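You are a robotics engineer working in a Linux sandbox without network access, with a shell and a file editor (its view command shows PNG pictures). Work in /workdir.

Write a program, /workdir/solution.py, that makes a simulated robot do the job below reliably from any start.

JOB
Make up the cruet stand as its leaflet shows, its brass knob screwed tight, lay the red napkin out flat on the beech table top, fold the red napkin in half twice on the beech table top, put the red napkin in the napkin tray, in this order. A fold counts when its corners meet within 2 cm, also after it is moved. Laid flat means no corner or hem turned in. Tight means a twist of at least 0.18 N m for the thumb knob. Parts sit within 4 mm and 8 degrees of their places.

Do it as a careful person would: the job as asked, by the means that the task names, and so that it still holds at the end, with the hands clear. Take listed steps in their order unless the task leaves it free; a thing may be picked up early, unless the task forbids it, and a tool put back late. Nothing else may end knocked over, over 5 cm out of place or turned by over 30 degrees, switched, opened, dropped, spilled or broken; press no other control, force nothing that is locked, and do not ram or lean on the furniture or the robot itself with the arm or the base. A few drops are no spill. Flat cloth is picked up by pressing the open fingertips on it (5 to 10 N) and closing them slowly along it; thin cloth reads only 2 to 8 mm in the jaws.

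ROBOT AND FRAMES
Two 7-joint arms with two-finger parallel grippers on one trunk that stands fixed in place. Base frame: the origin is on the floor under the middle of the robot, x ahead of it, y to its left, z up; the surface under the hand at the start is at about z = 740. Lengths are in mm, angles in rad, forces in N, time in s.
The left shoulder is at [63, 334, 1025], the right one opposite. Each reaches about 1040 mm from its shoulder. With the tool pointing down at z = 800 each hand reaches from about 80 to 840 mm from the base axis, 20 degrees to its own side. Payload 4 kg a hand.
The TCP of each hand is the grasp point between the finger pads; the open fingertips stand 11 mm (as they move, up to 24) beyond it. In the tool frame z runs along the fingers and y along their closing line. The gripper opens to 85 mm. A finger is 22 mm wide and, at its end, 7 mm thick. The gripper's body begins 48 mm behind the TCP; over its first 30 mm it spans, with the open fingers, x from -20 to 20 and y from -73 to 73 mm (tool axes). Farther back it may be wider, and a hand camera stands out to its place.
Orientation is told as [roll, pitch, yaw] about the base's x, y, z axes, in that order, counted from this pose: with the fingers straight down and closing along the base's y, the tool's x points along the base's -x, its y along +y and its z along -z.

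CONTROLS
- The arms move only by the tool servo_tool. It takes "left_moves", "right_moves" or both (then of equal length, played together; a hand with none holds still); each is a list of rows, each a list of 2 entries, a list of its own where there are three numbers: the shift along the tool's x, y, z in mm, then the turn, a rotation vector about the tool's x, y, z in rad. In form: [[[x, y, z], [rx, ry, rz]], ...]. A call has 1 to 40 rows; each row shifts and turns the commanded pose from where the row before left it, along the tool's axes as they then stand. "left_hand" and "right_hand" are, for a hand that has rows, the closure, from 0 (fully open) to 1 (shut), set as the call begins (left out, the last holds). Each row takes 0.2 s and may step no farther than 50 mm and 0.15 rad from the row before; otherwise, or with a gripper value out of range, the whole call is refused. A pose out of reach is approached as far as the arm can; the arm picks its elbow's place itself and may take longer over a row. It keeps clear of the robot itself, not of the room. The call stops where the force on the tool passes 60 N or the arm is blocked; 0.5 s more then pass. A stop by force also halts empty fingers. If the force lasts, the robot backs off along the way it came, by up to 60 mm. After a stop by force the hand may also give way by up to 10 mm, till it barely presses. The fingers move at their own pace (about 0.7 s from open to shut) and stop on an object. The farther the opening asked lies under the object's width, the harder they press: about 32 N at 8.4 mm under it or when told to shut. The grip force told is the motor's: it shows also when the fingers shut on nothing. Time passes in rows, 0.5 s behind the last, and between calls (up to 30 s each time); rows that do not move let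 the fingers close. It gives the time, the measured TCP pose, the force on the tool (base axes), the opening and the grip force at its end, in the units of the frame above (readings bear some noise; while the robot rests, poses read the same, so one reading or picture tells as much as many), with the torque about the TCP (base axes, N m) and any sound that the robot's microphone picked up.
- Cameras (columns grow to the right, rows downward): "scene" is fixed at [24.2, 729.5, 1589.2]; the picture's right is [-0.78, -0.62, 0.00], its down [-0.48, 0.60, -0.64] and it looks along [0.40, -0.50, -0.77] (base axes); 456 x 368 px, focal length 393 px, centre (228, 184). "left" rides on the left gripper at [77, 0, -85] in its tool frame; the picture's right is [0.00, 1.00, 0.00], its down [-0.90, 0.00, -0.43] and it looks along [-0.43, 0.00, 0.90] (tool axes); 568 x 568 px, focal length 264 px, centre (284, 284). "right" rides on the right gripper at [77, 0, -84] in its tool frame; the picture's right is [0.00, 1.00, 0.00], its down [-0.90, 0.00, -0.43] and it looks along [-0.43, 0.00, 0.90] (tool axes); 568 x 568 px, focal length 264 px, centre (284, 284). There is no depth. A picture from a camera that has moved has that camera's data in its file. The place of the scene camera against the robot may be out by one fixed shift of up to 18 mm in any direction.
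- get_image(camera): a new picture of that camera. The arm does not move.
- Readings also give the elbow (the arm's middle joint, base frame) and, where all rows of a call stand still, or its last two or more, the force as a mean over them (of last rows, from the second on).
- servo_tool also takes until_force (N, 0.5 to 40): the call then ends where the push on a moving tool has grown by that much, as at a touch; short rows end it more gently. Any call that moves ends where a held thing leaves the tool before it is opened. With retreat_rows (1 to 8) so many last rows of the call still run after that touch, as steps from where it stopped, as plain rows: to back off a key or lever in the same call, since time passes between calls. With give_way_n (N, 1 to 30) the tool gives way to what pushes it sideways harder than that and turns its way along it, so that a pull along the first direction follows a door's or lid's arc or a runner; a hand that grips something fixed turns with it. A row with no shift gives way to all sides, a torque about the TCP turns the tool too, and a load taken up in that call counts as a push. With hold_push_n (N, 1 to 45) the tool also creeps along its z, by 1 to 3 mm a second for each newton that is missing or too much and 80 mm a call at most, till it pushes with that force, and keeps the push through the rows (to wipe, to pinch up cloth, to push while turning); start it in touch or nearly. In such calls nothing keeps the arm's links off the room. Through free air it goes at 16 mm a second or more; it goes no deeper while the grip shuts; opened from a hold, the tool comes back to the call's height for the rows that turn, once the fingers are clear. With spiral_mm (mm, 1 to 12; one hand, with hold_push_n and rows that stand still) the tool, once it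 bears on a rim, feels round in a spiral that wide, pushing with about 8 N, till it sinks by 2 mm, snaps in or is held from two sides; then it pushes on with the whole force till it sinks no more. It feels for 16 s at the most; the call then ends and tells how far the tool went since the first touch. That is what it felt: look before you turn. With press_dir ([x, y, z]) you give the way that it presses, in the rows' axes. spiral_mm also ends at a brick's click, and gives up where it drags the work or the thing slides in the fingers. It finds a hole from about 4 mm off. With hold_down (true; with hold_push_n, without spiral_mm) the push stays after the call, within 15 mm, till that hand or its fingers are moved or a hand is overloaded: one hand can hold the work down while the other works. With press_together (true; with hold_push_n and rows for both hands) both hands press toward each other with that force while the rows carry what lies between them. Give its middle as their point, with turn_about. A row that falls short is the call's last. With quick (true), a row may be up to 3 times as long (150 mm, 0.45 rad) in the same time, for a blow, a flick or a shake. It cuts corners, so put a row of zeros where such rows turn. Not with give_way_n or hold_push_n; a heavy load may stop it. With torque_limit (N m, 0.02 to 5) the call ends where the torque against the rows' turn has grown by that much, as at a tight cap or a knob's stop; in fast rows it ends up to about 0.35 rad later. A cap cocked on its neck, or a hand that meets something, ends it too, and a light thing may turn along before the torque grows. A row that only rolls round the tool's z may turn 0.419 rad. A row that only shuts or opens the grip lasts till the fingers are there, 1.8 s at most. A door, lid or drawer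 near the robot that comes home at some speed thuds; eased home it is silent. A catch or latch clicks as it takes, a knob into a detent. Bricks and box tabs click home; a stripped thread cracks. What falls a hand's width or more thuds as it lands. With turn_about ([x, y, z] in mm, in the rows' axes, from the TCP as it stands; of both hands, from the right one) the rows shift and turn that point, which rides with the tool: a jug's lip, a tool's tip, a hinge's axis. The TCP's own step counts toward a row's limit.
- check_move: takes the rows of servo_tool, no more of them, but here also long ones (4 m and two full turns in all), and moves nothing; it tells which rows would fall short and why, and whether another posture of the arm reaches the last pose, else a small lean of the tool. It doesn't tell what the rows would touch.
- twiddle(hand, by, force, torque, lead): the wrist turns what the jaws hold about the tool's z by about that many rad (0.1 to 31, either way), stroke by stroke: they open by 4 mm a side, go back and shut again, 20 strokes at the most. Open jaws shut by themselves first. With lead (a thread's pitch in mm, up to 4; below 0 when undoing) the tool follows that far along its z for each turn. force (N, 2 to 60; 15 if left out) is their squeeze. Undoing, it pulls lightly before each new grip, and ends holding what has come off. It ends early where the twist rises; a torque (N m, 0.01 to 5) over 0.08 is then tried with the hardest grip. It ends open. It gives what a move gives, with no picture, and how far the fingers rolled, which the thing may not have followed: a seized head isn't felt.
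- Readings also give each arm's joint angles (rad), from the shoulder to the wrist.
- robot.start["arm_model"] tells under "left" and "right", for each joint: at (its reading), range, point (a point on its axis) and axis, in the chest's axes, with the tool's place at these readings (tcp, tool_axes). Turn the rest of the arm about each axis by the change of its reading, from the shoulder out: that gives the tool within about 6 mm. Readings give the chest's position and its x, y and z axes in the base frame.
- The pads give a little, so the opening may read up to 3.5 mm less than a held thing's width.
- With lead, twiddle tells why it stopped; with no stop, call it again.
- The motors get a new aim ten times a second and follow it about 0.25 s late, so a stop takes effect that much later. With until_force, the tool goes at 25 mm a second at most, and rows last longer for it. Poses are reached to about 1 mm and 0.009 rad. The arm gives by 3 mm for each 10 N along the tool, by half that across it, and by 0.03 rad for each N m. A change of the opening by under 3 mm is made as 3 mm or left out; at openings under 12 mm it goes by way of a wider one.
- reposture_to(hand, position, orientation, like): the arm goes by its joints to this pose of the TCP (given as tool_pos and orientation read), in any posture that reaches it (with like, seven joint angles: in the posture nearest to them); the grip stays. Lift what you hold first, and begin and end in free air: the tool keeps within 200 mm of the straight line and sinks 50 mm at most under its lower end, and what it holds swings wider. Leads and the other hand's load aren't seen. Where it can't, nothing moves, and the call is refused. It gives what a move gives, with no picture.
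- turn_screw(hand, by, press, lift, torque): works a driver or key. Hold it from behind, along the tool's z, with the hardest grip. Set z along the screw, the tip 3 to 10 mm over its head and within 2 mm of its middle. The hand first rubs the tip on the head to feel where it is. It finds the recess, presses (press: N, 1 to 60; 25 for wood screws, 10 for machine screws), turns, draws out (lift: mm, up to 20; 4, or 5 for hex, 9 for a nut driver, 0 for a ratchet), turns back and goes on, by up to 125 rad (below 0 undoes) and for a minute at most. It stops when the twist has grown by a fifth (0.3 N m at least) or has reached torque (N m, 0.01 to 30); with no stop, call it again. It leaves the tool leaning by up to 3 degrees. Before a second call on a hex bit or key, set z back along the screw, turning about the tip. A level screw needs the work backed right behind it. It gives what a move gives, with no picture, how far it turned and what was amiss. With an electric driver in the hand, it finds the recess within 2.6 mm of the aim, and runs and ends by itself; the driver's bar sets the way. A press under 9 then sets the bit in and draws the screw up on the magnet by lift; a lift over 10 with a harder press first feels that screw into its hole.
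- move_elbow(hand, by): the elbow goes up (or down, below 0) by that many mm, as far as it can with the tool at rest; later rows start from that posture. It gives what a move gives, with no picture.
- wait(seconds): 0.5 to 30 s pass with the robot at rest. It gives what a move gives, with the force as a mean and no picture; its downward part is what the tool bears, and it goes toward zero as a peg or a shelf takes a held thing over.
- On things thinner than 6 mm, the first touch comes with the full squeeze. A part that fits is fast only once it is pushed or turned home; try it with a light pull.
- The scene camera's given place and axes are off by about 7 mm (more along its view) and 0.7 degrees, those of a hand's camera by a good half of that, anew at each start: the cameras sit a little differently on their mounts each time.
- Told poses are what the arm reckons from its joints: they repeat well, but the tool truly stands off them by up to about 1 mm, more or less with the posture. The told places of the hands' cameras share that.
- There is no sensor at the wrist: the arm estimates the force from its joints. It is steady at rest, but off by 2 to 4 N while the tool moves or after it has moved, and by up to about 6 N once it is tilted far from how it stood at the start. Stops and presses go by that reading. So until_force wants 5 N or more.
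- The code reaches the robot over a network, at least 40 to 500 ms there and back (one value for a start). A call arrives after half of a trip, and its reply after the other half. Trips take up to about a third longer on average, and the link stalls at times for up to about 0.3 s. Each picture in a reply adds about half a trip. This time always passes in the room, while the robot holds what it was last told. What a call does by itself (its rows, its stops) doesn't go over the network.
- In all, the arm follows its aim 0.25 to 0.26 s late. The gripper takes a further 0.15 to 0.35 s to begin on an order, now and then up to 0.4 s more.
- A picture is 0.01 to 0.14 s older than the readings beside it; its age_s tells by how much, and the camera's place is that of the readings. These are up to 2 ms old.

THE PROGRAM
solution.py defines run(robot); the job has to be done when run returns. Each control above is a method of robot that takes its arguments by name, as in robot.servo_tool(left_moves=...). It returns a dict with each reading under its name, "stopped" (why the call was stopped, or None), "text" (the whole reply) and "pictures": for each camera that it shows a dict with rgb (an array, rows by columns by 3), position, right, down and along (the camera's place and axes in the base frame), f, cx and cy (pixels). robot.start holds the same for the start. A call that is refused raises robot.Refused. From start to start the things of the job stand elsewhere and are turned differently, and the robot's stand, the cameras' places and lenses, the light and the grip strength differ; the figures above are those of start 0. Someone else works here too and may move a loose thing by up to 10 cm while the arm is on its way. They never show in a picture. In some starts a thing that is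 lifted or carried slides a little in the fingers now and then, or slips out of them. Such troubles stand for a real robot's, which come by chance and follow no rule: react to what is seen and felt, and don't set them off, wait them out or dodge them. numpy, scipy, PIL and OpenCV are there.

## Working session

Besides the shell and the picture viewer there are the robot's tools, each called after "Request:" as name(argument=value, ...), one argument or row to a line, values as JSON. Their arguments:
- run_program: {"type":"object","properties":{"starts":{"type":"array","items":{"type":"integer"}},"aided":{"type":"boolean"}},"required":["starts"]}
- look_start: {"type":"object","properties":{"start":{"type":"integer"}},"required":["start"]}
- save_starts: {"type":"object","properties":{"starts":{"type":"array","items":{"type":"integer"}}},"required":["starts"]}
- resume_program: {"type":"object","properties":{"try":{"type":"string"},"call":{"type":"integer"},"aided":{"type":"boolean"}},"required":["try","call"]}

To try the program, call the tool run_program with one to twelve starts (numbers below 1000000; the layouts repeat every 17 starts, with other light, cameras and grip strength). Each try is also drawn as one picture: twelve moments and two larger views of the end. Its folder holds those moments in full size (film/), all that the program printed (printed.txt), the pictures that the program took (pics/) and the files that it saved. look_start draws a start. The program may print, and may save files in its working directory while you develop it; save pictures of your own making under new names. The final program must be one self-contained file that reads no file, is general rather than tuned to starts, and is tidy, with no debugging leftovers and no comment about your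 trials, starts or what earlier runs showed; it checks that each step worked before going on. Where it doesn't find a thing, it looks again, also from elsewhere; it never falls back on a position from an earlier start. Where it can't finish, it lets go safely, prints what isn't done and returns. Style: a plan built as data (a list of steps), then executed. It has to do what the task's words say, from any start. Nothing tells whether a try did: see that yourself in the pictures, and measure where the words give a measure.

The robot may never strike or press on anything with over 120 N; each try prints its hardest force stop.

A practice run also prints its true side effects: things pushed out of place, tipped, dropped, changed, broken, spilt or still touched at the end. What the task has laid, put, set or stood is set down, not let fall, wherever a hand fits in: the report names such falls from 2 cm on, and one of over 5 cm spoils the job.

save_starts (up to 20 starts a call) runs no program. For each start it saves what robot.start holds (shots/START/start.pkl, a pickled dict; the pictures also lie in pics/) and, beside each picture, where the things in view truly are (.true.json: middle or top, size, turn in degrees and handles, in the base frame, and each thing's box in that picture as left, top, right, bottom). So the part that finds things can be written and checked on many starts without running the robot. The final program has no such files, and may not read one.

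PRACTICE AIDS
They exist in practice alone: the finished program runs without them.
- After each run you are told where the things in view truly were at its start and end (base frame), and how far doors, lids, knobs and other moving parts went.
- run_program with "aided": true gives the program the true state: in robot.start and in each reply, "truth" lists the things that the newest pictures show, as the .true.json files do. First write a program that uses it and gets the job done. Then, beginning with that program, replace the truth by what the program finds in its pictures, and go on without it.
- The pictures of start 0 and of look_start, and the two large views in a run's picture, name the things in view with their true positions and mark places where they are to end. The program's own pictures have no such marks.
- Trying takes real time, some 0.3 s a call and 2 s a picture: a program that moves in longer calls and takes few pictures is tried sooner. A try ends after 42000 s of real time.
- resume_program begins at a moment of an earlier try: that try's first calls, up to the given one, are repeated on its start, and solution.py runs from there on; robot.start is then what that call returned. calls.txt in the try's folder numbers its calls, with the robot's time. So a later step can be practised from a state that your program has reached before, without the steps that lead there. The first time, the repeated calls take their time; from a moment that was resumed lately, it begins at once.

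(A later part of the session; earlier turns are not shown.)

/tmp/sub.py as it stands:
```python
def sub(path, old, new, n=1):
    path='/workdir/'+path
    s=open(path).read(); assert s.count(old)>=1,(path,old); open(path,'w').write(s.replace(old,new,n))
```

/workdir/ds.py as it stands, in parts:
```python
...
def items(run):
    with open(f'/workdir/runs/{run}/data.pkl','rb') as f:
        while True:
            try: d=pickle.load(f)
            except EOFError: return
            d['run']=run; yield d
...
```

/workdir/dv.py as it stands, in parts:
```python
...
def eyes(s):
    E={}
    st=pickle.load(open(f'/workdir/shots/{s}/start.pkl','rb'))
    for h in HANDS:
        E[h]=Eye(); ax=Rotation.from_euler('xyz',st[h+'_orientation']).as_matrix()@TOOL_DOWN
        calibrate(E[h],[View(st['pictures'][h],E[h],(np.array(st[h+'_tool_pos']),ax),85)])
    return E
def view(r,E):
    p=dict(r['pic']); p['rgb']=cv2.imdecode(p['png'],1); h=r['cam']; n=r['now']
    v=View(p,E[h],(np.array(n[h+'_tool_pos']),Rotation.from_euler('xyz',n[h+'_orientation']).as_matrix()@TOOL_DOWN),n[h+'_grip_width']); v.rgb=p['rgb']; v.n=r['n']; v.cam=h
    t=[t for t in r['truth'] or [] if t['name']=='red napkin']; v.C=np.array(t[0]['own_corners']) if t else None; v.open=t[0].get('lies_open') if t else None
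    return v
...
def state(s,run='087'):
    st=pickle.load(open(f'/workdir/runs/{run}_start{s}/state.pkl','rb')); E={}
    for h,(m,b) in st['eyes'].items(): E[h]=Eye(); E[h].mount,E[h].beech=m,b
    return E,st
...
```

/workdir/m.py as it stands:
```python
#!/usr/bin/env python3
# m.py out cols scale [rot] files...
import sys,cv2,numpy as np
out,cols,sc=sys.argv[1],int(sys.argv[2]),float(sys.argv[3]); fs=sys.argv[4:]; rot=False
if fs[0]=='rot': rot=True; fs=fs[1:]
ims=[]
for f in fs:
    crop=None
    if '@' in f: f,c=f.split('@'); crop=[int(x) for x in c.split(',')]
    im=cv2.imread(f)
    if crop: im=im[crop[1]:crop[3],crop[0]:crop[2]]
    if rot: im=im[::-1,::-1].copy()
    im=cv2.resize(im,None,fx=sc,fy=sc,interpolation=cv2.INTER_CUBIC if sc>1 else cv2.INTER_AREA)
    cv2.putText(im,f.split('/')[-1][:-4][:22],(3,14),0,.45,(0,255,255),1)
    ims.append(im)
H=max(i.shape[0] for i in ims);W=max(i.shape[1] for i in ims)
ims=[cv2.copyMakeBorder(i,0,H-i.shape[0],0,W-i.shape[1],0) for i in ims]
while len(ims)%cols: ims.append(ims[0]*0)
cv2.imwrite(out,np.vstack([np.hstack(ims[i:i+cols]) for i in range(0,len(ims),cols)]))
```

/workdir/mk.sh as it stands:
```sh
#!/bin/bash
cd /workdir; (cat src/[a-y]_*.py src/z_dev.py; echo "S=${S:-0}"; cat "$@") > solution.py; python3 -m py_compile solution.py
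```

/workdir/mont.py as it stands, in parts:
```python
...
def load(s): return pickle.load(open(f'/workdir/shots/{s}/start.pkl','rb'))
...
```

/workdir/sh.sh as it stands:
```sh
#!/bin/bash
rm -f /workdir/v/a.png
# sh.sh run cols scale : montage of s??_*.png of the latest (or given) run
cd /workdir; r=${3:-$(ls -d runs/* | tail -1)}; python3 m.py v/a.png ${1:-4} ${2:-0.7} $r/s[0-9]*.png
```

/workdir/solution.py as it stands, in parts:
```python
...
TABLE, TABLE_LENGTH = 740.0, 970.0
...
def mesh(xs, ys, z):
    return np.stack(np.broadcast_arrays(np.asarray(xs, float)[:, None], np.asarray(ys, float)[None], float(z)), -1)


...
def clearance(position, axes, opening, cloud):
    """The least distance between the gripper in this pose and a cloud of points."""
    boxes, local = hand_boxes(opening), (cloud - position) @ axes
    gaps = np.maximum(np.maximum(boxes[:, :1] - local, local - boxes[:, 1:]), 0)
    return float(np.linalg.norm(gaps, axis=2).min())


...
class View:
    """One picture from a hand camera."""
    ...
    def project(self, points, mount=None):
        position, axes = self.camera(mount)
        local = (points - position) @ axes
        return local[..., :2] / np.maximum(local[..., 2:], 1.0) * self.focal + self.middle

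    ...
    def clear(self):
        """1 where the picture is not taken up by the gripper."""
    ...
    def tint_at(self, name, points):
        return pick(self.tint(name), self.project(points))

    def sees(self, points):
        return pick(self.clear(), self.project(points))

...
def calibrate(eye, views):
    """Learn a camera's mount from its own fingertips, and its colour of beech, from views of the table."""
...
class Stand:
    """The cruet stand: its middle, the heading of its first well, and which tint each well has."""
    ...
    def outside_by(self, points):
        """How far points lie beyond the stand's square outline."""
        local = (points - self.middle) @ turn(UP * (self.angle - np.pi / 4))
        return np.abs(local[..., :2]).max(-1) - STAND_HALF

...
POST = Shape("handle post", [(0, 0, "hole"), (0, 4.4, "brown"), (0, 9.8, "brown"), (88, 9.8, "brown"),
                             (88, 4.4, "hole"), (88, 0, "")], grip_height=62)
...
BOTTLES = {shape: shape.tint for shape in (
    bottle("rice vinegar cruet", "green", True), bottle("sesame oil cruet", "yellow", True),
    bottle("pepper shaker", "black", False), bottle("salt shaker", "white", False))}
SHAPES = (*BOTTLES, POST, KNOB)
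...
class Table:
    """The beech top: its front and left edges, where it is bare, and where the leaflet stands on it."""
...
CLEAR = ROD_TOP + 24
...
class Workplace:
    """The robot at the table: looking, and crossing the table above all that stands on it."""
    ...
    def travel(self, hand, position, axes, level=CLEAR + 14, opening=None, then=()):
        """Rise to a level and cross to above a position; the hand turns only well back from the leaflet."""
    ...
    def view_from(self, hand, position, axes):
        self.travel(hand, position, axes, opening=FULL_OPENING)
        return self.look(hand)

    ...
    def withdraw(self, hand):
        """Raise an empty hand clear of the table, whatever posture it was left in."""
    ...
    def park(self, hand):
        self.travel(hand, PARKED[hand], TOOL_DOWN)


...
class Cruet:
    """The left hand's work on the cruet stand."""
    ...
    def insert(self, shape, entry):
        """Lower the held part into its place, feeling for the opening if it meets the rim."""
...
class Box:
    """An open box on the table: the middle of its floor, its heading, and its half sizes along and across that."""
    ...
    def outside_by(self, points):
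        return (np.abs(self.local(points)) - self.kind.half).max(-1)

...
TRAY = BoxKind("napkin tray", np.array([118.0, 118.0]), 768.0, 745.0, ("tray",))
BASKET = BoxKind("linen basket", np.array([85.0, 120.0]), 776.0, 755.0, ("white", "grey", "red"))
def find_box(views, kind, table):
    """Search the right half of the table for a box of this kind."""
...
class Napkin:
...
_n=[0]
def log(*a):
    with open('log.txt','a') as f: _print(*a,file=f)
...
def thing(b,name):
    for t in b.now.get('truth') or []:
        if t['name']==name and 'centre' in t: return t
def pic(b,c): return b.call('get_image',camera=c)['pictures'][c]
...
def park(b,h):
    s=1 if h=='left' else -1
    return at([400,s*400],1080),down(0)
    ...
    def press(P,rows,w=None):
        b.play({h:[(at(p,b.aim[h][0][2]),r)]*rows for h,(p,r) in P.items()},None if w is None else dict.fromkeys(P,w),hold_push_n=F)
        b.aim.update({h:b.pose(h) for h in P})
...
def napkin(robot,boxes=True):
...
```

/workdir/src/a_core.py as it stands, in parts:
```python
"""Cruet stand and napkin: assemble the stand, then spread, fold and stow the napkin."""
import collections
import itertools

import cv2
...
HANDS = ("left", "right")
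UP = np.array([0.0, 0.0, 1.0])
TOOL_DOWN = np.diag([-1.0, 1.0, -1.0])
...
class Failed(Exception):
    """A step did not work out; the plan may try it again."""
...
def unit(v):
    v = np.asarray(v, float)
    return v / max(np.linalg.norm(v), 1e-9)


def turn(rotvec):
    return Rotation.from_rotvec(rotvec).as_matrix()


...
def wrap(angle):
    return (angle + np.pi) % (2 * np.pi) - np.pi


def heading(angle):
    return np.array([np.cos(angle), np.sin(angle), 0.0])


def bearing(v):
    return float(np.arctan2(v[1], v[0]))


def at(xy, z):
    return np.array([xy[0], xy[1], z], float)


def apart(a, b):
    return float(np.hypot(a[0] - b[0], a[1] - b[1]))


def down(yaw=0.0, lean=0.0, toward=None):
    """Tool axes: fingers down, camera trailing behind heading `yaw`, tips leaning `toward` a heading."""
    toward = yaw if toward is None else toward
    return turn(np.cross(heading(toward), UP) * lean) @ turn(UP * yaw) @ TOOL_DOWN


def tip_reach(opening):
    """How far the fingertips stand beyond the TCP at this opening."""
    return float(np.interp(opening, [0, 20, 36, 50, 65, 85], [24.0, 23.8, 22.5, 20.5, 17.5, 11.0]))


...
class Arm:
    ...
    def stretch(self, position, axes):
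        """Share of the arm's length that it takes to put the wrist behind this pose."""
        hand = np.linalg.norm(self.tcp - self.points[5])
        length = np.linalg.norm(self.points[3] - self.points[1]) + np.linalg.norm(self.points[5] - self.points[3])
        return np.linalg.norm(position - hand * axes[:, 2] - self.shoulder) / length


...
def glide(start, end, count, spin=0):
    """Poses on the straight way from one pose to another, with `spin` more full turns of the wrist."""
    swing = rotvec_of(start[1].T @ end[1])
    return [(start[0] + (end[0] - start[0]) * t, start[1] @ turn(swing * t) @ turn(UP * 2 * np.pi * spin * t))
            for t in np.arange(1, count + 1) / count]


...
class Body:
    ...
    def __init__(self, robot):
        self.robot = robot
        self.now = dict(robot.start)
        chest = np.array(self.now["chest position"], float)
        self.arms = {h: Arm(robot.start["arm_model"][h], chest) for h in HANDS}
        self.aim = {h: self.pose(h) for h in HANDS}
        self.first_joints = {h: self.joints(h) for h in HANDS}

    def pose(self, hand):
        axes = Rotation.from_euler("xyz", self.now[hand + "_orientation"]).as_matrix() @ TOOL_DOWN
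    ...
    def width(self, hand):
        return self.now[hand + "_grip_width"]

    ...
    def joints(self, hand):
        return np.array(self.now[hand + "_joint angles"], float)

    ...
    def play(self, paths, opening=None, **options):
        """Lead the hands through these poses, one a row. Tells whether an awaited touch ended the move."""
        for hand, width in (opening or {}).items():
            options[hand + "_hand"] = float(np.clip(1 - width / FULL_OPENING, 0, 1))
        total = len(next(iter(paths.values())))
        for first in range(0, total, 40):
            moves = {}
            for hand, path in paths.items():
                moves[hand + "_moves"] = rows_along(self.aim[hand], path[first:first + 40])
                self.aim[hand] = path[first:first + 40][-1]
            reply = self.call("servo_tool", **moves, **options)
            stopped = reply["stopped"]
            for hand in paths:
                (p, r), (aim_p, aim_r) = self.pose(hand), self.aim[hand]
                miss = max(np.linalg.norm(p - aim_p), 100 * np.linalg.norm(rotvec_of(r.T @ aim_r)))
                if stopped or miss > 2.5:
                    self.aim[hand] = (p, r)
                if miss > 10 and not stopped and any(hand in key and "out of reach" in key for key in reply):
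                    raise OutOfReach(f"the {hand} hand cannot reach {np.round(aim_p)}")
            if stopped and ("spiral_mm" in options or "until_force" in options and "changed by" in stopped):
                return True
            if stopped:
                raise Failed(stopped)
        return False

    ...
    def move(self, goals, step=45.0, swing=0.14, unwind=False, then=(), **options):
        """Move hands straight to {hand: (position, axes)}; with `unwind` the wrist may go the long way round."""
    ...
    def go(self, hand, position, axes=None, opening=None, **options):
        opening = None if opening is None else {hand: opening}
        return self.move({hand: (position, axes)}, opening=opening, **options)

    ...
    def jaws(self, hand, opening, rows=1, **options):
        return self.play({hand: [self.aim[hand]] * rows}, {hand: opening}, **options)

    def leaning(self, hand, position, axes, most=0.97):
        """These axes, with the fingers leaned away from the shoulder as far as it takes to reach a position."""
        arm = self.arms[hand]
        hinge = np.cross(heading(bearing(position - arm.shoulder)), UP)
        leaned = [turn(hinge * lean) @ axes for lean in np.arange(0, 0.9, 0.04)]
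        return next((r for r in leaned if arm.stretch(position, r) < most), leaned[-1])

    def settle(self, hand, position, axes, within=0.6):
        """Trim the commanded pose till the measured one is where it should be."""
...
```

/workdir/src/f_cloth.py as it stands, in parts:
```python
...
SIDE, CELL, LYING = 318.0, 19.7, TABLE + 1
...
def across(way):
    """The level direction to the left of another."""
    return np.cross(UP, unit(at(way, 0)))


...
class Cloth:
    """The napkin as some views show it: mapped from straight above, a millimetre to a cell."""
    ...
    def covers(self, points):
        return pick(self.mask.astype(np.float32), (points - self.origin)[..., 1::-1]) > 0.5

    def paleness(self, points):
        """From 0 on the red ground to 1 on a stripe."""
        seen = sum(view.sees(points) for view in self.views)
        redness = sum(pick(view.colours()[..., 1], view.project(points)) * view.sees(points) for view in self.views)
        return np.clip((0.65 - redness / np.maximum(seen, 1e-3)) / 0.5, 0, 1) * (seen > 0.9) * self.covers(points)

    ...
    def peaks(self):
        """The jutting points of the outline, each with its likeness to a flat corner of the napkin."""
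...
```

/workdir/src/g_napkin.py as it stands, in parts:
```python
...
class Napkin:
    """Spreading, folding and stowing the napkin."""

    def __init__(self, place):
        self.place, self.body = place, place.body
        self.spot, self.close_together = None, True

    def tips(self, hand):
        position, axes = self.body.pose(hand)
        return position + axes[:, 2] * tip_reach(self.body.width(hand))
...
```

```bash
cd /workdir; cp src/g_napkin.py exp/old_g_napkin.txt
rm src/g_napkin.py
python3 - <<'E'
import sys; sys.path.insert(0,'/tmp')
from sub import sub
sub('src/a_core.py','''        self.first_joints = {h: self.joints(h) for h in HANDS}
''','''        self.first_joints = {h: self.joints(h) for h in HANDS}
        self.heeds_losses = True
''')
sub('src/a_core.py','''            if stopped:
                raise Failed(stopped)
''','''            if stopped and (self.heeds_losses or "left the tool" not in stopped):
                raise Failed(stopped)
''')
E
cat > src/g_hands.py <<'E'


# ---------------------------------------------------------------- handling cloth

SIDES = {"left": 1, "right": -1}
AHEAD, LEFTWARD = np.eye(3)[:2]
BITE, TAB, LIFT, LEAN = 44.0, 41.0, 4.0, 0.55


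def tips_at(point, axes, opening=0.0):
    """The pose that puts the fingertips at a point."""
    return np.asarray(point, float) - axes[:, 2] * tip_reach(opening), axes


def stance(anchors, outward, axes, inner, outer, height=0.0, tilt=0.0):
    """Poses and opening that put the pads so far outward of {hand: anchor}, the outer finger raised by a tilt."""
    opening, lean = outer - inner, turn(across(outward) * -tilt)
    offset = outward * (inner + opening / 2 * np.cos(tilt)) + UP * (height + (opening / 2 + 7) * abs(np.sin(tilt)))
    return {h: tips_at(point + offset, lean @ axes[h], opening) for h, point in anchors.items()}, opening


def crosswise(points, way):
    """The direction from the right hand's point to the left one's, and the one square to it that is nearest to `way`."""
    line = unit(at(points["left"] - points["right"], 0))
    return line, across(line) * np.sign(across(line) @ way)


class ClothHands:
    """The ways in which the fingers take, carry and let go of cloth."""

    def __init__(self, place):
        self.place, self.body = place, place.body
        self.holding, self.close_together = (), True

    def tips(self, hand):
        position, axes = self.body.pose(hand)
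        return position + axes[:, 2] * tip_reach(self.body.width(hand))

    def reaching(self, hand, point, axes, opening=0.0):
        """The pose with the fingertips at a point, leaned as far as it takes to reach there."""
        axes = self.body.leaning(hand, tips_at(point, axes, opening)[0], axes, 0.985)
        return tips_at(point, axes, opening)

    def level_axes(self, hand, point, closing):
        """Tool axes that close along a level direction, leaned about it as far as it takes to reach a point."""
        arm = self.body.arms[hand]
        outward = across(closing) * np.sign(across(closing) @ (point - arm.shoulder))
        leaned = [down(bearing(outward), lean) for lean in np.arange(0, 0.8, 0.04)]
        return next((axes for axes in leaned if arm.stretch(*tips_at(point + 50 * UP, axes)) < 0.98), leaned[-1])

    def facing(self, line):
        """Tool axes for two hands side by side along a line from the right one to the left."""
        return {"left": down(bearing(-line if self.close_together else line)), "right": down(bearing(line))}

    def check_hold(self):
        for hand in self.holding:
            if self.body.width(hand) < 0.8:
                raise Failed(f"the napkin is not in the {hand} hand")

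    def lead(self, points, axes, step=20.0, **options):
        """Move the shut fingertips of one hand or both straight to {hand: point}, keeping hold of the cloth."""
        poses = {h: self.reaching(h, p, axes[h]) for h, p in points.items()}
        for _ in range(2):
            touched = self.body.move(poses, step, **options)
            self.check_hold()
            if touched or not self.body.now["stopped"]:
                break
        return touched

    def carry(self, middle, line, span, height, step=25.0, lean=0.0, **options):
        """Bring both hands onto a line; hands one behind the other lean to their own sides."""
        splay = 0.13 * abs(line[0]) * (span < 200)
        axes = {h: turn(lean * line - [SIDES[h] * splay, 0, 0]) @ r for h, r in self.facing(line).items()}
        return self.lead({h: at(middle + s * span / 2 * line, height) for h, s in SIDES.items()}, axes, step, **options)

    def hover(self, poses, opening, cloth=None):
        """Bring the hands, from their own sides, to poses just above the cloth, if that still lies as it was seen."""
        body, middle = self.body, np.mean([p for p, _ in poses.values()], 0)
        for hand, (position, axes) in sorted(poses.items(), reverse=True):
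            self.place.travel(hand, at(position + 50 * unit(position - middle), CLEAR), axes, opening=opening)
        body.move({h: self.reaching(h, at(p, TABLE + 70), r) for h, (p, r) in poses.items()}, opening=dict.fromkeys(poses, opening))
        if cloth and not cloth.shows_in(self.place.look(max(poses)), poses[max(poses)][0]):
            raise Failed("the napkin is no longer where it was")
        body.move(poses, step=30)
        for hand, pose in poses.items():
            body.settle(hand, *pose, 1.0)

    def assume(self, poses, opening, step=45.0):
        self.body.move(poses, step, opening=dict.fromkeys(poses, opening))

    def bear(self, stances, force):
        """Press down on the cloth in the first stance, and keep pressing while the fingers go through the others."""
        body = self.body
        for (last, _), (poses, opening) in zip([stances[0], *stances], stances):
            rows = 7 if poses is last else 3
            body.play({h: [(at(p, body.aim[h][0][2] + min(p[2] - last[h][0][2], 0)), r)] * rows for h, (p, r) in poses.items()},
                      dict.fromkeys(poses, opening), hold_push_n=force)
            body.aim.update({hand: body.pose(hand) for hand in poses})
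            DEV(self, f"w{opening:.0f}", 3)

    def squeeze(self, hands):
        """Fingers that met thin cloth may rest on it lightly: ease them and shut again till they press."""
        body, self.holding = self.body, tuple(hands)
        for _ in range(3):
            light = [hand for hand in hands if body.now[hand + "_grip_force"] < 16]
            for opening in (5, 0) if light else ():
                body.play({hand: [body.aim[hand]] for hand in light}, dict.fromkeys(light, opening))
        self.check_hold()

    def pinch(self, cloth, points, closing, axes, opening=48):
        """Gather the cloth at {hand: point} between the fingertips."""
        poses, _ = stance({h: p + 8 * UP for h, p in points.items()}, closing, axes, -opening / 2, opening / 2)
        self.hover(poses, opening, cloth)
        self.bear([(poses, opening), (poses, 0)], 6.5)
        self.squeeze(poses)

    def unpinch(self):
        """Press the pinched cloth on the table and open the fingers, which draws its ridge flat again."""
        poses, self.holding = {hand: self.body.aim[hand] for hand in self.holding}, ()
        self.bear([(poses, 0), (poses, 48)], 5)
        self.rise(poses)

    def rise(self, hands, by=70):
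        self.body.move({h: self.reaching(h, self.tips(h) + by * UP, self.body.aim[h][1], self.body.width(h)) for h in hands})

    def stroke(self, starts, ways):
        """Slide the shut fingertips over the cloth from {hand: point} by {hand: shift}."""
        body = self.body
        poses = {h: self.reaching(h, at(p, TABLE + 9), down(SIDES[h] * -np.pi / 2)) for h, p in starts.items()}
        self.hover(poses, 0)
        self.bear([(poses, 0)], 5)
        body.play({h: glide(body.aim[h], (body.aim[h][0] + ways[h], body.aim[h][1]), 8) for h in poses}, hold_push_n=5)
        body.aim.update({hand: body.pose(hand) for hand in poses})
        self.rise(poses)

    def scoop(self, cloth, edges, outward, axes, layers, bite=BITE):
        """Take all layers at {hand: point of an edge}: one finger pins them, the other pushes the edge into a ridge."""
        body, edges = self.body, {h: at(p, TABLE + 7 + 2 * layers) for h, p in edges.items()}
        stances = [stance(edges, outward, axes, -bite, w - bite, tilt=-0.75 * max(layers, 2) / (w + 7))
                   for w in np.linspace(bite + 5, 22, round((bite - 10) / 8.5))]
        self.hover(*stances[0], cloth)
        self.bear(stances, 7)
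        poses, opening = stance({h: at(p, self.tips(h)[2] + LIFT) for h, p in edges.items()}, outward, axes, -bite, 22 - bite)
        for _ in range(2):
            body.move({h: (body.aim[h][0] + p - body.pose(h)[0], r) for h, (p, r) in poses.items()})
        DEV(self, "lifted", 3)
        for opening in (13, 0):
            body.move({h: (body.aim[h][0] - 4.5 * outward, None) for h in poses}, 1.5, opening=dict.fromkeys(poses, opening))
        self.squeeze(poses)

    def unhand(self, outward, level, tab):
        """Let go of an upturned edge and brush it down."""
        held, axes = {h: at(self.tips(h), level) for h in self.holding}, {h: self.body.aim[h][1] for h in self.holding}
        self.holding = ()
        for inner, height, step in ((-6, 4, 4), (4, 4, 4), (14, 11, 4), (tab - 14, 12, 5), (tab - 4, 3, 4)):
            self.assume(*stance(held, outward, axes, inner, inner + 36, height), step)
            DEV(self, f"u{inner:.0f}_{height}", 2 if height == 3 else 3)
        self.bear([stance(held, outward, axes, inner, inner + 36)], 8)
        DEV(self, "pressed", 2)
        self.assume(*stance(held, outward, axes, inner, inner + 36, 60))

    def part(self):
        """Raise both hands off the cloth and draw each to its own side."""
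        body = self.body
        here = {hand: body.aim[hand][0] for hand in HANDS}
        if apart(*here.values()) < 330:
            away = unit(at(here["left"] - here["right"], 0))
            for rise, spread in ((CLEAR + 20, 20 * away), (CLEAR + 60, 40 * away + [0, 110, 0])):
                goals = {h: at(here[h] + s * spread, max(here[h][2], rise)) for h, s in SIDES.items()}
                body.move({h: (p, body.leaning(h, p, body.aim[h][1], 0.985)) for h, p in goals.items()})
E
cat > src/h_napkin.py <<'E'


# ---------------------------------------------------------------- the napkin's steps

class Napkin:
    """Spreading, folding and stowing the napkin."""

    def __init__(self, place, cruet):
        self.place, self.body, self.cruet = place, place.body, cruet
        self.hands = ClothHands(place)
        self.tray = self.basket = self.spot = None
        self.surveys = 0

    # ---- looking

    def survey(self):
        """Find the tray and the basket, and choose the spot on the beech top with the most room."""
        place = self.place
        aside = 45 * heading(2.4 * self.surveys) * min(self.surveys, 1)
        self.surveys += 1
        self.body.heeds_losses = False
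        place.park("left")
        views = [place.view_from("right", aside + [x, y, 1060], down(0, lean))
                 for x, y, lean in ((420, -350, 0), (420, -50, 0), (600, -50, 0.2), (600, -350, 0.2))]
        if self.spot is None:
            calibrate(place.eyes["right"], views)
        self.tray, self.basket = (find_box(views, kind, place.table) for kind in (TRAY, BASKET))
        spots = mesh(max(place.table.front + 180, 480) + np.arange(0, 30, 10),
                     place.table.left - np.arange(340, 560, 5), LYING).reshape(-1, 3)
        cloud = self.obstacles()
        room = (np.abs(spots[:, None, :2] - cloud[None, cloud[:, 2] < 790, :2]) - [30, 0]).max(2).min(1)
        self.spot = spots[np.argmax(np.minimum(room, 225) - 0.15 * np.abs(spots[:, 1]))]

    def obstacles(self):
        return np.vstack([self.tray.cloud(), self.basket.cloud(), self.cruet.obstacles(None)[::3]])

    def look(self):
        """The napkin as it shows from over the work spot, else from other sides."""
        self.hands.part()
        self.place.park("left")
        views = [self.place.view_from("right", at(self.spot, 1040), TOOL_DOWN)]
        for aside in ([120, -220, 0], [-60, -220, 0], [0, 120, 0], None):
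            try:
                cloth = Cloth(views, self.spot, 480)
                if cloth.is_whole() or aside is None:
                    return cloth
            except Failed:
                if aside is None:
                    raise
            views.append(self.place.view_from("right", at(self.spot + aside, 1060), down(0, 0.2 * (aside[0] > 0))))

    # ---- spreading

    def draw_out(self):
        """Drag the napkin from the basket onto the work spot by a bit of it that lies in a corner."""
        place, hands, hand = self.place, self.hands, "right"
        yaw = bearing(self.basket.middle - self.body.arms[hand].shoulder)
        views = [place.view_from(hand, at(self.basket.middle - 110 * heading(yaw), 930), down(yaw, 0.25))]
        basket = self.basket = find_box(views, BASKET, place.table)
        heap, goal = Cloth(views, basket.middle, 170, BASKET.floor + 8), self.spot + [-135, 165, 0]
        corner = min((basket.point(BASKET.half * signs, BASKET.floor) for signs in itertools.product((1, -1), repeat=2)),
                     key=lambda point: apart(point, goal - 65 * LEFTWARD))
        closing = basket.axes[:, 1]
        axes, rim = hands.level_axes(hand, corner, closing), basket.cloud()
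        spots = heap.plane[::3, ::3].reshape(-1, 3) + UP * (11 * abs(axes[2, 0]) - 8)
        spots = spots[np.all([heap.covers(spots + by * closing) for by in (-20, 0, 20)], 0) & (basket.outside_by(spots) < -12)]
        point = next((spot for spot in spots[np.argsort(np.linalg.norm(spots - corner, axis=1))]
                      if clearance(*tips_at(spot, axes, 36), 36, rim) > 7), None)
        if point is None:
            raise Failed("the fingers find no place to take the napkin in the basket")
        hands.pinch(heap, {hand: point}, closing, {hand: axes}, 36)
        self.drag(hand, point, closing, goal)

    def drag(self, hand, point, closing, goal):
        """Draw the pinched napkin over any rim in its way to a point of the table, and let go."""
        hands, way, axes = self.hands, unit(at(goal - point, 0)), self.body.aim[hand][1]
        turned = turn(UP * wrap(2 * (bearing(way) - bearing(closing))) / 2) @ down(bearing(axes[:, 1]) - np.pi / 2)
        hands.lead({hand: at(point, 815)}, {hand: axes})
        for stop in (at(point + min(120, apart(point, goal) / 2) * way, 815),
                     at(goal - min(100, apart(point, goal) / 3) * way, 775), at(goal, TABLE + 10)):
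            hands.lead({hand: stop}, {hand: turned})
        hands.holding = ()
        self.body.jaws(hand, 40)
        hands.rise([hand], 80)

    def has_room(self, points):
        """Whether both hands can pinch at {hand: point}."""
        line, cloud = unit(points["left"] - points["right"]), self.obstacles()
        poses = {h: self.hands.reaching(h, points[h], axes, 48) for h, axes in self.hands.facing(line).items()}
        return apart(*points.values()) > 150 and all(
            points[h][0] > self.place.table.front + 12 and abs(pose[1][2, 1]) < 0.03 and pose[1][2, 2] < -0.93
            and clearance(*pose, 48, cloud) > 6 for h, pose in poses.items())

    def holds(self, cloth):
        """Two points to lift the napkin by: neighbouring corners if any show, else tips far apart.

        Hung from opposite corners it would fold onto itself, so a lone corner is taken some way along its edge."""
        options = []
        for first, second in itertools.permutations(cloth.peaks(), 2):
            gap, points = apart(first.point, second.point), [p.point + 30 * p.inward for p in (first, second)]
            along_edge = 0.5 < first.inward @ unit(second.point - first.point) < 0.87
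            if first.likeness > 0.45 and along_edge and 250 < gap < 345:
                options.append((1000 + 200 * (first.likeness + second.likeness) - abs(gap - SIDE), points))
            elif first.likeness > 0.65 and gap > 345:
                for sign in (1, -1):
                    edge, inward = (turn(UP * side * np.pi / 4) @ first.inward for side in (sign, -sign))
                    length = apart(first.point, cloth.edge(first.point + 12 * first.inward, edge))
                    options.append((gap + length, [first.point + np.clip(length - 22, 21, 105) * edge + 21 * inward, points[1]]))
            options.append((gap, points))
        self.hands.close_together = False
        for _, points in sorted(options, key=lambda option: -option[0]):
            points = dict(zip(HANDS, sorted(points, key=lambda point: -point[1])))
            if apart(*points.values()) > 0.6 * max(apart(*p) for _, p in options) and self.has_room(points):
                return points
        return None

    def gather(self, cloth):
        """Drag the napkin onto the work spot with one hand, by the bit nearest to where that is to end."""
        goal, cloud = self.spot + [-135, 165, 0], self.obstacles()
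        for peak in sorted(cloth.peaks(), key=lambda peak: apart(peak.point, goal) - 1000 * (apart(peak.point, goal) > 150)):
            point, hand = peak.point + 30 * peak.inward, "left" if peak.point[1] > self.spot[1] + 80 else "right"
            axes = self.hands.level_axes(hand, point, peak.inward)
            if point[0] > self.place.table.front + 12 and min(box.outside_by(point) for box in (self.tray, self.basket)) > 0 \
                    and clearance(*tips_at(point, axes, 48), 48, cloud) > 6:
                self.place.park("right" if hand == "left" else "left")
                self.hands.pinch(cloth, {hand: point}, peak.inward, {hand: axes})
                return self.drag(hand, point, peak.inward, goal if apart(point, goal) > 150 else self.spot + [100, -100, 0])
        raise Failed("the fingers find no place to take the napkin")

    def shake_out(self, cloth, points):
        """Lift the napkin by two points, pull it taut between them and draw it down onto the work spot."""
        hands, line = self.hands, unit(points["left"] - points["right"])
        middle, span = np.mean(list(points.values()), 0), apart(*points.values())
        way = AHEAD * np.sign(across(line) @ (cloth.middle - middle))
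        hands.pinch(cloth, points, across(line), hands.facing(line))
        hands.carry(middle, line, span - 10, TABLE + 110)
        hands.carry(self.spot, LEFTWARD, span - 10, TABLE + 335, 30)
        for pull in range(3):
            hands.carry(self.spot, LEFTWARD, 410, TABLE + 335, 10, until_force=5)
            before, span = span, apart(*map(hands.tips, HANDS))
            if pull and span - before < 15:
                break
        DEV(self, f"taut{span:.0f}", 2)
        span -= 8
        hang = np.interp(span, [290, 390], [SIDE - 25, 245])
        end = self.spot + way * (SIDE / 2 - 24) + LEFTWARD * max(span / 2 - 155, 0)
        for back, height in ((hang + 25, hang + 25), (hang - 5, hang - 25), (0.45 * hang, 0.3 * hang), (40, 22), (0, 9)):
            hands.carry(end - back * way, LEFTWARD, span, TABLE + height, 20)
        hands.unpinch()

    def lay_flat(self):
        for _ in range(9):
            cloth = self.look()
            points = self.holds(cloth)
            DEV(self, "look", 1, cloth, points)
            if cloth.is_flat():
                return
            if np.mean(self.basket.outside_by(cloth.outline) < 10) > 0.6:
                self.draw_out()
            elif points:
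                self.shake_out(cloth, points)
            else:
                self.gather(cloth)
        raise Failed("the napkin would not lie flat")

    def let_go(self):
        """Lower what the hands still hold onto the table, and draw them clear."""
        body, hands = self.body, self.hands
        body.play({hand: [body.aim[hand]] * 3 for hand in HANDS})
        holding, hands.holding = [hand for hand in hands.holding if 0.8 <= body.width(hand) < 15], ()
        if len(holding) == 1 and apart(*map(hands.tips, HANDS)) < 400:
            hands.part()
            self.place.park("left" if holding == ["right"] else "right")
        if holding:
            here = {hand: hands.tips(hand) for hand in holding}
            middle, axes = np.mean(list(here.values()), 0), {hand: body.aim[hand][1] for hand in holding}
            for goal, height in ((self.spot + 60 * AHEAD, max(middle[2], 820)), (self.spot - 100 * AHEAD, TABLE + 18)):
                hands.lead({h: at(p - middle + goal, height) for h, p in here.items()}, axes)
        hands.assume(dict(body.aim), 50)
        hands.rise([hand for hand in HANDS if body.aim[hand][0][2] < CLEAR])
        hands.part()
        for hand in HANDS:
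            self.place.withdraw(hand)
E
cat > src/y_plan.py <<'E'


# ---------------------------------------------------------------- the plan

Step = collections.namedtuple("Step", "name action recover")
TRIES = 4


def make_plan(cruet, napkin):
    def fitting(shape):
        return functools.partial(cruet.fit, shape)

    stand_steps = [("find the cruet stand and its parts", cruet.survey),
                   ("put the post over the rod", fitting(POST)),
                   ("start the knob on the thread", cruet.start_knob),
                   ("screw the knob down", cruet.tighten_knob),
                   ("bring the wells within reach", cruet.bring_stand_in_reach),
                   *((f"put the {shape.name} in its well", fitting(shape)) for shape in BOTTLES),
                   ("make room on the beech top", cruet.clear_stand_away),
                   ("make sure the knob is tight", cruet.tighten_knob),
                   ("check the cruet stand", cruet.check)]
    napkin_steps = [("find the tray and the basket", napkin.survey),
                    ("lay the napkin out flat", napkin.lay_flat)]
    return ([Step(*step, cruet.let_go) for step in stand_steps] + [Step(*step, napkin.let_go) for step in napkin_steps])


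def carry_out(step):
    """Try a step till it has worked, with the hands freed after each failure."""
    for _ in range(TRIES):
        try:
            log("== STEP", step.name, _n[0])
            step.action()
            return True
        except Failed as trouble:
            print(f"Trouble with '{step.name}': {trouble}")
            log("!! FAILED", trouble)
        try:
            step.recover()
        except Failed as trouble:
            print(f"Trouble while letting go: {trouble}")
    return False


def run(robot):
    place = Workplace(robot)
    cruet = Cruet(place)
    plan = make_plan(cruet, Napkin(place, cruet))
    for index, step in enumerate(plan):
        if not carry_out(step):
            print("Not done:", "; ".join(left.name for left in plan[index:]))
            return
    print("All steps are done.")
E
python3 - <<'E'
import sys; sys.path.insert(0,'/tmp')
from sub import sub
sub('src/a_core.py','import collections\n','import collections\nimport functools\n')
sub('src/f_cloth.py','''    def paleness(self, points):''','''    def is_whole(self):
        """Whether the views reach beyond the outline all round."""
        beyond = self.outline + 12 * np.array([unit(way) for way in self.outline - self.middle])
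        return np.mean(sum(view.sees(beyond) for view in self.views) < 0.5) < 0.02

    def shows_in(self, view, near):
        """Whether a later view has the cloth in the same place, around a point."""
        points = at(near, self.level) + mesh(*[np.arange(-90, 91, 3)] * 2, 0).reshape(-1, 3)
        points = points[view.sees(points) > 0.9]
        red, expected = view.tint_at("red", points) > 0, self.covers(points)
        DEV(self, f"same {(red & expected).sum() / max(expected.sum(), 1):.2f} {(red & ~expected).sum() / max(red.sum(), 1):.2f}", 1)
        return (red & expected).sum() > 0.4 * expected.sum() and (red & expected).sum() > 0.5 * red.sum()

    def is_flat(self):
        corners = [peak for peak in self.peaks() if peak.likeness > 0.55]
        return len(corners) == 4 and self.area > 0.93 * SIDE ** 2

    def paleness(self, points):''')
E
cat > exp/dv2.py <<'E'
# dev hooks for the integrated program
VERB=[1]
KN2={}
def nap(b):
    t=thing(b,'red napkin')
    if t: KN2['n']=t
    return KN2.get('n')
def corners(b): return np.array(nap(b)['own_corners'])
_s=[0]
def save(im,name):
    _s[0]+=1; cv2.imwrite(f's{_s[0]:02d}_{name}.png',im[:,:,::-1])
def snap(b,name,cam='scene',c=(520,60)):
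    p=pic(b,cam); im=p['rgb']
    if cam=='scene':
        v=at(c,830)-p['position']; u=int(p['cx']+p['f']*(v@p['right'])/(v@p['along'])); w=int(p['cy']+p['f']*(v@p['down'])/(v@p['along']))
        im=cv2.resize(cv2.copyMakeBorder(im,130,130,130,130,0)[w:w+260,u:u+260],(520,520),interpolation=cv2.INTER_CUBIC)
    save(im,name)
_vinit=View.__init__
def _v2(self,picture,*a): _vinit(self,picture,*a); self.rgb=np.ascontiguousarray(picture['rgb'])
View.__init__=_v2
def spread(C): return int(max(np.linalg.norm(p-q) for p in C for q in C))
def shot(nk,cl,name,marks=(),half=260,c=None):
    b=nk.body; v=cl.views[-1]; c=nk.spot if c is None else c; g=(np.arange(400)-199.5)*half/200
    P=mesh(c[0]-g,c[1]-g,cl.level); px=v.project(P).astype(np.float32)
    im=cv2.remap(v.rgb,px[...,0],px[...,1],cv2.INTER_CUBIC)
    uv=lambda k:(int(200+(c[1]-k[1])*200/half),int(200+(c[0]-k[0])*200/half))
    C=corners(b); pk=cl.peaks()
    for i,k in enumerate(C): cv2.circle(im,uv(k),2,(0,255,255),-1); cv2.putText(im,str(i),(uv(k)[0]+4,uv(k)[1]-4),0,.45,(0,255,255),1)
    for k in marks: cv2.drawMarker(im,uv(k),(0,255,0),cv2.MARKER_CROSS,12,2)
    for p in pk: cv2.putText(im,f'{p.likeness*10:.0f}',uv(p.point-18*p.inward),0,.5,(255,255,255),2)
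    cv2.putText(im,f"{_os.path.basename(_os.getcwd())[-8:]} #{_n[0]} {nap(b)['lies_open']} a{cl.area/SIDE**2:.2f}",(4,392),0,.55,(0,255,0),2)
    save(im,name); log(f'>> {name} call',_n[0],'t',b.now['time_s'],'open',nap(b)['lies_open'],'area',round(cl.area/SIDE**2,3),C.astype(int).tolist())
def keep(nk):
    w,c=nk.place,nk.cruet
    _pickle.dump(dict(eyes={h:(e.mount,e.beech) for h,e in w.eyes.items()},table=dict(w.table.__dict__),stand=(c.stand.middle,c.stand.angle,c.stand.tints),board=c.board,
       boxes=[(x.middle,x.angle) for x in (nk.tray,nk.basket)],spot=nk.spot),open('state.pkl','wb'))
DEVCAMS={}
def DEV(o,tag,level=1,cloth=None,points=None):
    if cloth is not None:
        keep(o); return shot(o,cloth,tag,list((points or {}).values()),*((130,cloth.middle) if cloth.area<0.33*SIDE**2 and tag!='look' else ()))
    if not hasattr(o,'body'): return log('>>  ',tag)
    b=o.body
    if level>VERB[0] and tag not in DEVCAMS: return log('>>  ',tag) if level<3 else None
    for h in DEVCAMS.get(tag,''): snap(b,tag+h,{'l':'left','r':'right','s':'scene'}[h])
    if not DEVCAMS.get(tag): pic(b,'scene')
    C=corners(b); hs=getattr(o,'hands',o)
    log(f'>>   {tag:8s} #{_n[0]}',*((C[0].astype(int).tolist(),(C[1:]-C[0]).astype(int).tolist(),'spread',spread(C)) if spread(C)<70 else (C.astype(int).tolist(),)),'tips',[(hs.tips(h).round().astype(int).tolist(),b.width(h)) for h in HANDS])
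def resumed(robot,run):
    import glob
    w=Workplace(robot); st=_pickle.load(open(glob.glob(f'/workdir/runs/{run}*/state.pkl')[0],'rb'))
    for h,(m,be) in st['eyes'].items(): w.eyes[h].mount,w.eyes[h].beech=m,be
    w.table=Table.__new__(Table); w.table.__dict__.update(st['table'])
    c=Cruet(w); c.stand=Stand(*st['stand']); c.board=st['board']; c.fitted=list(SHAPES)
    nk=Napkin(w,c); w.body.heeds_losses=False
    if 'boxes' in st: nk.tray,nk.basket=[Box(k,*a) for k,a in zip((TRAY,BASKET),st['boxes'])]; nk.spot=st['spot']
    return nk,w.body
E
cat > exp/j1.py <<'E'
def run(robot):
    nk,b=resumed(robot,'087_start%d'%S)
    for step in make_plan(nk.cruet,nk)[-2:]: print(step.name,carry_out(step))
E
S=4 ./mk.sh exp/dv2.py exp/j1.py; grep -n "^SHAPES\|^BOTTLES" solution.py; cat > gl.sh <<'E'
#!/bin/bash
# gl.sh RUNPREFIX [pattern]: the marked lines of the logs
for d in /workdir/runs/$1*; do echo "## $(basename $d)"; grep -h "${2:-^>>\|^!!}" $d/log.txt | sed 's/, /,/g' | cut -c1-${3:-190}; done
E
chmod +x gl.sh
```

```text
671:BOTTLES = {shape: shape.tint for shape in (
674:SHAPES = (*BOTTLES, POST, KNOB)
```

Request:
resume_program(
  try="089_start4",
  call=322,
  aided=true,
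)

```text
start 4: the program crashed; ended at 1055 s after 171 calls; force stops 0; side effects: none; picture: runs/094_start4/film.png
truly, at the start (base frame, mm): cruet stand middle [565.0, 253.0, 803.0], turned -69.0 degrees; handle post middle [419.0, 491.0, 796.0], turned -93.0 degrees; salt shaker middle [400.0, 207.0, 778.0], turned 45.0 degrees; pepper shaker middle [279.0, 488.0, 778.0], turned 118.0 degrees; sesame oil cruet middle [468.0, 397.0, 784.0], turned -160.0 degrees; rice vinegar cruet middle [373.0, 306.0, 784.0], turned 91.0 degrees; thumb knob middle [346.0, 537.0, 756.0], turned 165.0 degrees; red napkin middle [661.0, -243.0, 770.0], its own corners [[610.0, -124.0, 759.0], [573.0, -307.0, 756.0], [730.0, -357.0, 757.0], [742.0, -178.0, 757.0]], 32% lying open; beech table top top [598.0, 50.0, 740.0], turned -90.0 degrees; napkin tray top [408.0, -270.0, 745.0], turned -90.0 degrees; linen basket middle [659.0, -244.0, 758.0], turned -95.0 degrees; peg board middle [389.0, 492.0, 755.0], turned -93.0 degrees; napkin tray middle [408.0, -270.0, 754.0], turned -90.0 degrees; leaflet middle [800.0, 292.0, 873.0], turned -86.0 degrees
truly, at the end (base frame, mm): cruet stand middle [563.0, 441.0, 803.0], turned -69.0 degrees; handle post middle [562.0, 441.0, 810.0], turned -75.0 degrees; salt shaker middle [512.0, 462.0, 790.0], turned 30.0 degrees; pepper shaker middle [540.0, 390.0, 790.0], turned -159.0 degrees; sesame oil cruet middle [584.0, 491.0, 796.0], turned 87.0 degrees; rice vinegar cruet middle [614.0, 418.0, 796.0], turned -120.0 degrees; thumb knob middle [563.0, 441.0, 865.0], turned 165.0 degrees; red napkin middle [465.0, -68.0, 754.0], its own corners [[460.0, 115.0, 751.0], [499.0, -97.0, 741.0], [549.0, -156.0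, 741.0], [503.0, 10.0, 751.0]], 26% lying open; beech table top top [598.0, 50.0, 740.0], turned -90.0 degrees; napkin tray top [408.0, -270.0, 745.0], turned -90.0 degrees; napkin tray middle [408.0, -270.0, 754.0], turned -90.0 degrees; leaflet middle [800.0, 292.0, 873.0], turned -86.0 degrees; linen basket middle [657.0, -244.0, 758.0], turned -94.0 degrees
find the tray and the basket True
Trouble with 'lay the napkin out flat': the right hand cannot reach [ 480.  -34. 1099.]
Trouble while letting go: the right hand cannot reach [ 525.  -33. 1066.]
Trouble with 'lay the napkin out flat': stopped in row 4 (right hand): the arm was blocked; the commanded pose is now the measured one
Traceback (most recent call last):
  File "solution.py", line 2094, in run
    for step in make_plan(nk.cruet,nk)[-2:]: print(step.name,carry_out(step))
                                                             ~~~~~~~~~^^^^^^
  File "solution.py", line 1982, in carry_out
    step.recover()
    ~~~~~~~~~~~~^^
  File "solution.py", line 1941, in let_go
    hands.rise([hand for hand in HANDS if body.aim[hand][0][2] < CLEAR])
    ~~~~~~~~~~^^^^^^^^^^^^^^^^^^^^^^^^^^^^^^^^^^^^^^^^^^^^^^^^^^^^^^^^^^
  File "solution.py", line 1715, in rise
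    self.body.move({h: self.reaching(h, self.tips(h) + by * UP, self.body.aim[h][1], self.body.width(h)) for h in hands})
    ~~~~~~~~~~~~~~^^^^^^^^^^^^^^^^^^^^^^^^^^^^^^^^^^^^^^^^^^^^^^^^^^^^^^^^^^^^^^^^^^^^^^^^^^^^^^^^^^^^^^^^^^^^^^^^^^^^^^^
  File "solution.py", line 235, in move
    count = max(rows_needed(self.aim[h], g, step, spins[h], swing) for h, g in goals.items())
ValueError: max() iterable argument is empty
```

```bash
cd /workdir; ./gl.sh 094; ./sh.sh 4 0.8
```

```text
## 094_start4
>> look call 12 t 698.6 open 0.38 area 0.334 [[266,259,744],[451,40,742],[523,-50,741],[455,31,747]]
>>   same 0.77 0.07
>>   taut354
>> look call 41 t 764.0 open 0.57 area 0.523 [[356,289,742],[471,66,741],[408,-147,741],[514,123,741]]
>>   same 0.72 0.03
>>   taut269
>> look call 70 t 831.2 open 0.85 area 0.803 [[355,261,741],[347,-54,741],[597,-79,741],[622,207,741]]
>>   same 0.73 0.02
>>   taut273
>> look call 97 t 896.2 open 0.83 area 0.804 [[325,229,745],[313,-74,741],[552,-90,741],[576,210,750]]
>>   same 0.70 0.01
>>   taut406
>> look call 126 t 959.7 open 0.45 area 0.405 [[308,290,752],[501,63,741],[337,-110,741],[506,98,741]]
>>   same 0.58 0.01
>>   taut407
>> look call 151 t 1020.5 open 0.48 area 0.438 [[329,311,741],[485,85,741],[329,-101,740],[509,108,741]]
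>>   same 0.59 0.03
!! FAILED the right hand cannot reach [ 480.  -34. 1099.]
!! FAILED stopped in row 4 (right hand): the arm was blocked; the commanded pose is now the measured one
```

View /workdir/v/a.png

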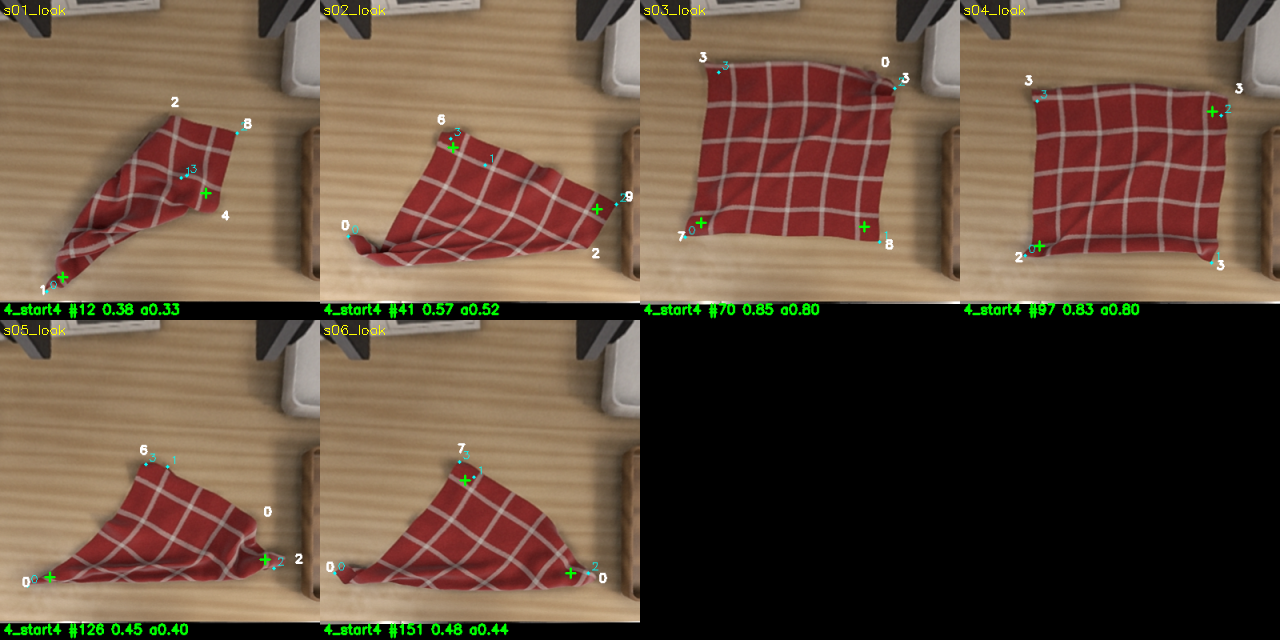

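```bash
cd /workdir; grep -l unpinch exp/e*.py exp/f*.py; for f in $(grep -l unpinch exp/e*.py | head -2); do echo "## $f"; cut -c1-230 $f; done; sed -n 62,69p exp/cl.py; ls runs | sed -n '/^02[3-8]/p' | tr '\n' ' '; tail -22 runs/094_start4/log.txt | sed 's/servo //; s/\.[0-9]\([],]\)/\1/g; s/, /,/g' | cut -c1-260 | head -12; grep -h "q\[" runs/094_start4/log.txt | tail -22 | grep -o "^#[0-9]* \|[LR][0-9]* \[\|q\[[^]]*\]" | tr '\n' ' ' | cut -c1-1200
```

```text
def rise(b,hs,by,step=20): b.move({h:(b.aim[h][0]+UP*by,None) for h in hs},step=step)
def both(b,x,yc,z,sep,Y,lean=0,**k):
    G={}
    for h,s in zip(HANDS,(1,-1)):
        R=down(Y[h],lean,0); p=np.array([x,yc+s*sep/2,z]); R=b.leaning(h,p-24*R[:,2],R,0.98); G[h]=(p-24*R[:,2],R)
    return b.move(G,**k)
def tipsep(b): return float(np.linalg.norm((b.pose('left')[0]+24*b.pose('left')[1][:,2])-(b.pose('right')[0]+24*b.pose('right')[1][:,2])))
def yaw_of(R): return bearing(R[:,1])-np.pi/2
023_start0 024_start0 025_start0 026_start0 027_start0 028_start0 #154 1032.5 L2 [478,98,834] [0,-0,0.84] q[1,0,0,1] F[1,2,-1] w48.7 g0.1 R2 [328,-71,834] [-0,0,0.86] q[2,0,0,2] F[0,0,1] w48.4 g0.0  [1s] 
#155   pic right [[329,311,741],[485,85,741],[329,-101,740],[509,108,741]] 0.48
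>>   same 0.59 0.03
#156 1033.9 L3 [478,98,770] [0,0,0.84] q[1,0,0,1] F[2,0,0] w48.4 g0.1 R3 [328,-72,770] [-0,-0,0.86] q[2,0,0,2] F[0,0,-1] w48.4 g0.1  [3s] 
#157 1034.7 L1 [479,99,770] [-0,0,0.85] q[1,0,0,1] F[2,1,1] w48.7 g0.0  [2s] 
#158 1035.4 L1 [478,97,769] [0,0,0.85] q[1,0,0,1] F[2,1,1] w48.7 g0.0  [2s] 
#159 1036.2 L1 [478,98,769] [0,0,0.85] q[1,0,0,1] F[2,1,0] w48.7 g0.0  [2s] 
#160 1038.1 L7 [478,97,762] [0,0,0.84] q[1,0,0,1] F[1,3,6] w49.3 g1.6 R7 [328,-71,762] [0,-0,0.86] q[2,0,0,2] F[0,0,7] w48.7 g1.1  [7s] 
#161 1040.2 L7 [479,97,765] [-0,0,0.86] q[1,0,0,1] F[0,2,8] w2.3 g8.1 R7 [329,-72,765] [0,-0,0.85] q[2,0,0,2] F[-2,0,7] w3.2 g24.7  [11s] 
#162 1041.9 L1 [478,97,766] [0,0,0.86] q[1,0,0,1] F[2,2,1] w5.2 g0.6  [11s] 
#163 1042.9 L1 [478,97,765] [0,0,0.86] q[1,0,0,1] F[2,2,2] w2.3 g24.4  [7s] 
#164 1045.2 L5 [474,96,870] [0,0,0.86] q[1,0,0,1] F[0,2,1] w2.3 g24.8 R5 [331,-69,869] [0,0,0.85] q[2,0,0,2] F[0,-1,0] w3.2 g25.2  [16s] 
#148  L34 [ q[1.7, -0.1, 1.4, -2.8] #149  R2 [ q[2.0, -0.4, 0.9, -1.9] #150  R34 [ q[0.9, 0.2, 1.6, 2.3] #152  R7 [ q[2.1, 0.2, 0.8, 3.0] #153  L39 [ q[1.5, 0.3, 1.0, 1.7] #154  L2 [ q[1.7, 0.3, 0.8, 1.5] R2 [ q[2.0, 0.5, 0.7, 2.8] #156  L3 [ q[1.7, 0.4, 0.7, 1.5] R3 [ q[2.1, 0.6, 0.5, 2.6] #157  L1 [ q[1.7, 0.4, 0.7, 1.5] #158  L1 [ q[1.7, 0.4, 0.7, 1.5] #159  L1 [ q[1.7, 0.4, 0.7, 1.5] #160  L7 [ q[1.7, 0.4, 0.7, 1.5] R7 [ q[2.1, 0.6, 0.5, 2.6] #161  L7 [ q[1.7, 0.4, 0.7, 1.5] R7 [ q[2.1, 0.6, 0.5, 2.6] #162  L1 [ q[1.7, 0.4, 0.7, 1.5] #163  L1 [ q[1.7, 0.4, 0.7, 1.5] #164  L5 [ q[1.7, 0.3, 0.9, 1.5] R5 [ q[2.0, 0.4, 0.8, 2.8] #165  L10 [ q[1.4, 0.1, 1.5, 1.2] R10 [ q[1.3, 1.2, 2.0, 3.1] #166  L3 [ q[1.4, 0.1, 1.4, 1.2] R3 [ q[1.3, 1.2, 2.0, 3.1] #167  L4 [ q[1.3, 0.1, 1.5, 1.2] R4 [ q[1.3, 1.2, 2.0, 3.1] #168  L1 [ q[1.3, 0.1,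 1.5, 1.3] R1 [ q[1.3, 1.2, 2.0, 3.1] #169  L4 [ q[1.4, -0.1, 1.4, 1.4] R4 [ q[1.5, 1.1, 1.8, 3.1] #170  L3 [ q[1.4, -0.1, 1.4, 1.5] R3 [ q[1.5, 1.1, 1.8, 3.1] #171  L1 [ q[1.4, -0.1, 1.4, 1.4] R1 [ q[1.5, 1.1, 1.8, 3.1] 
```

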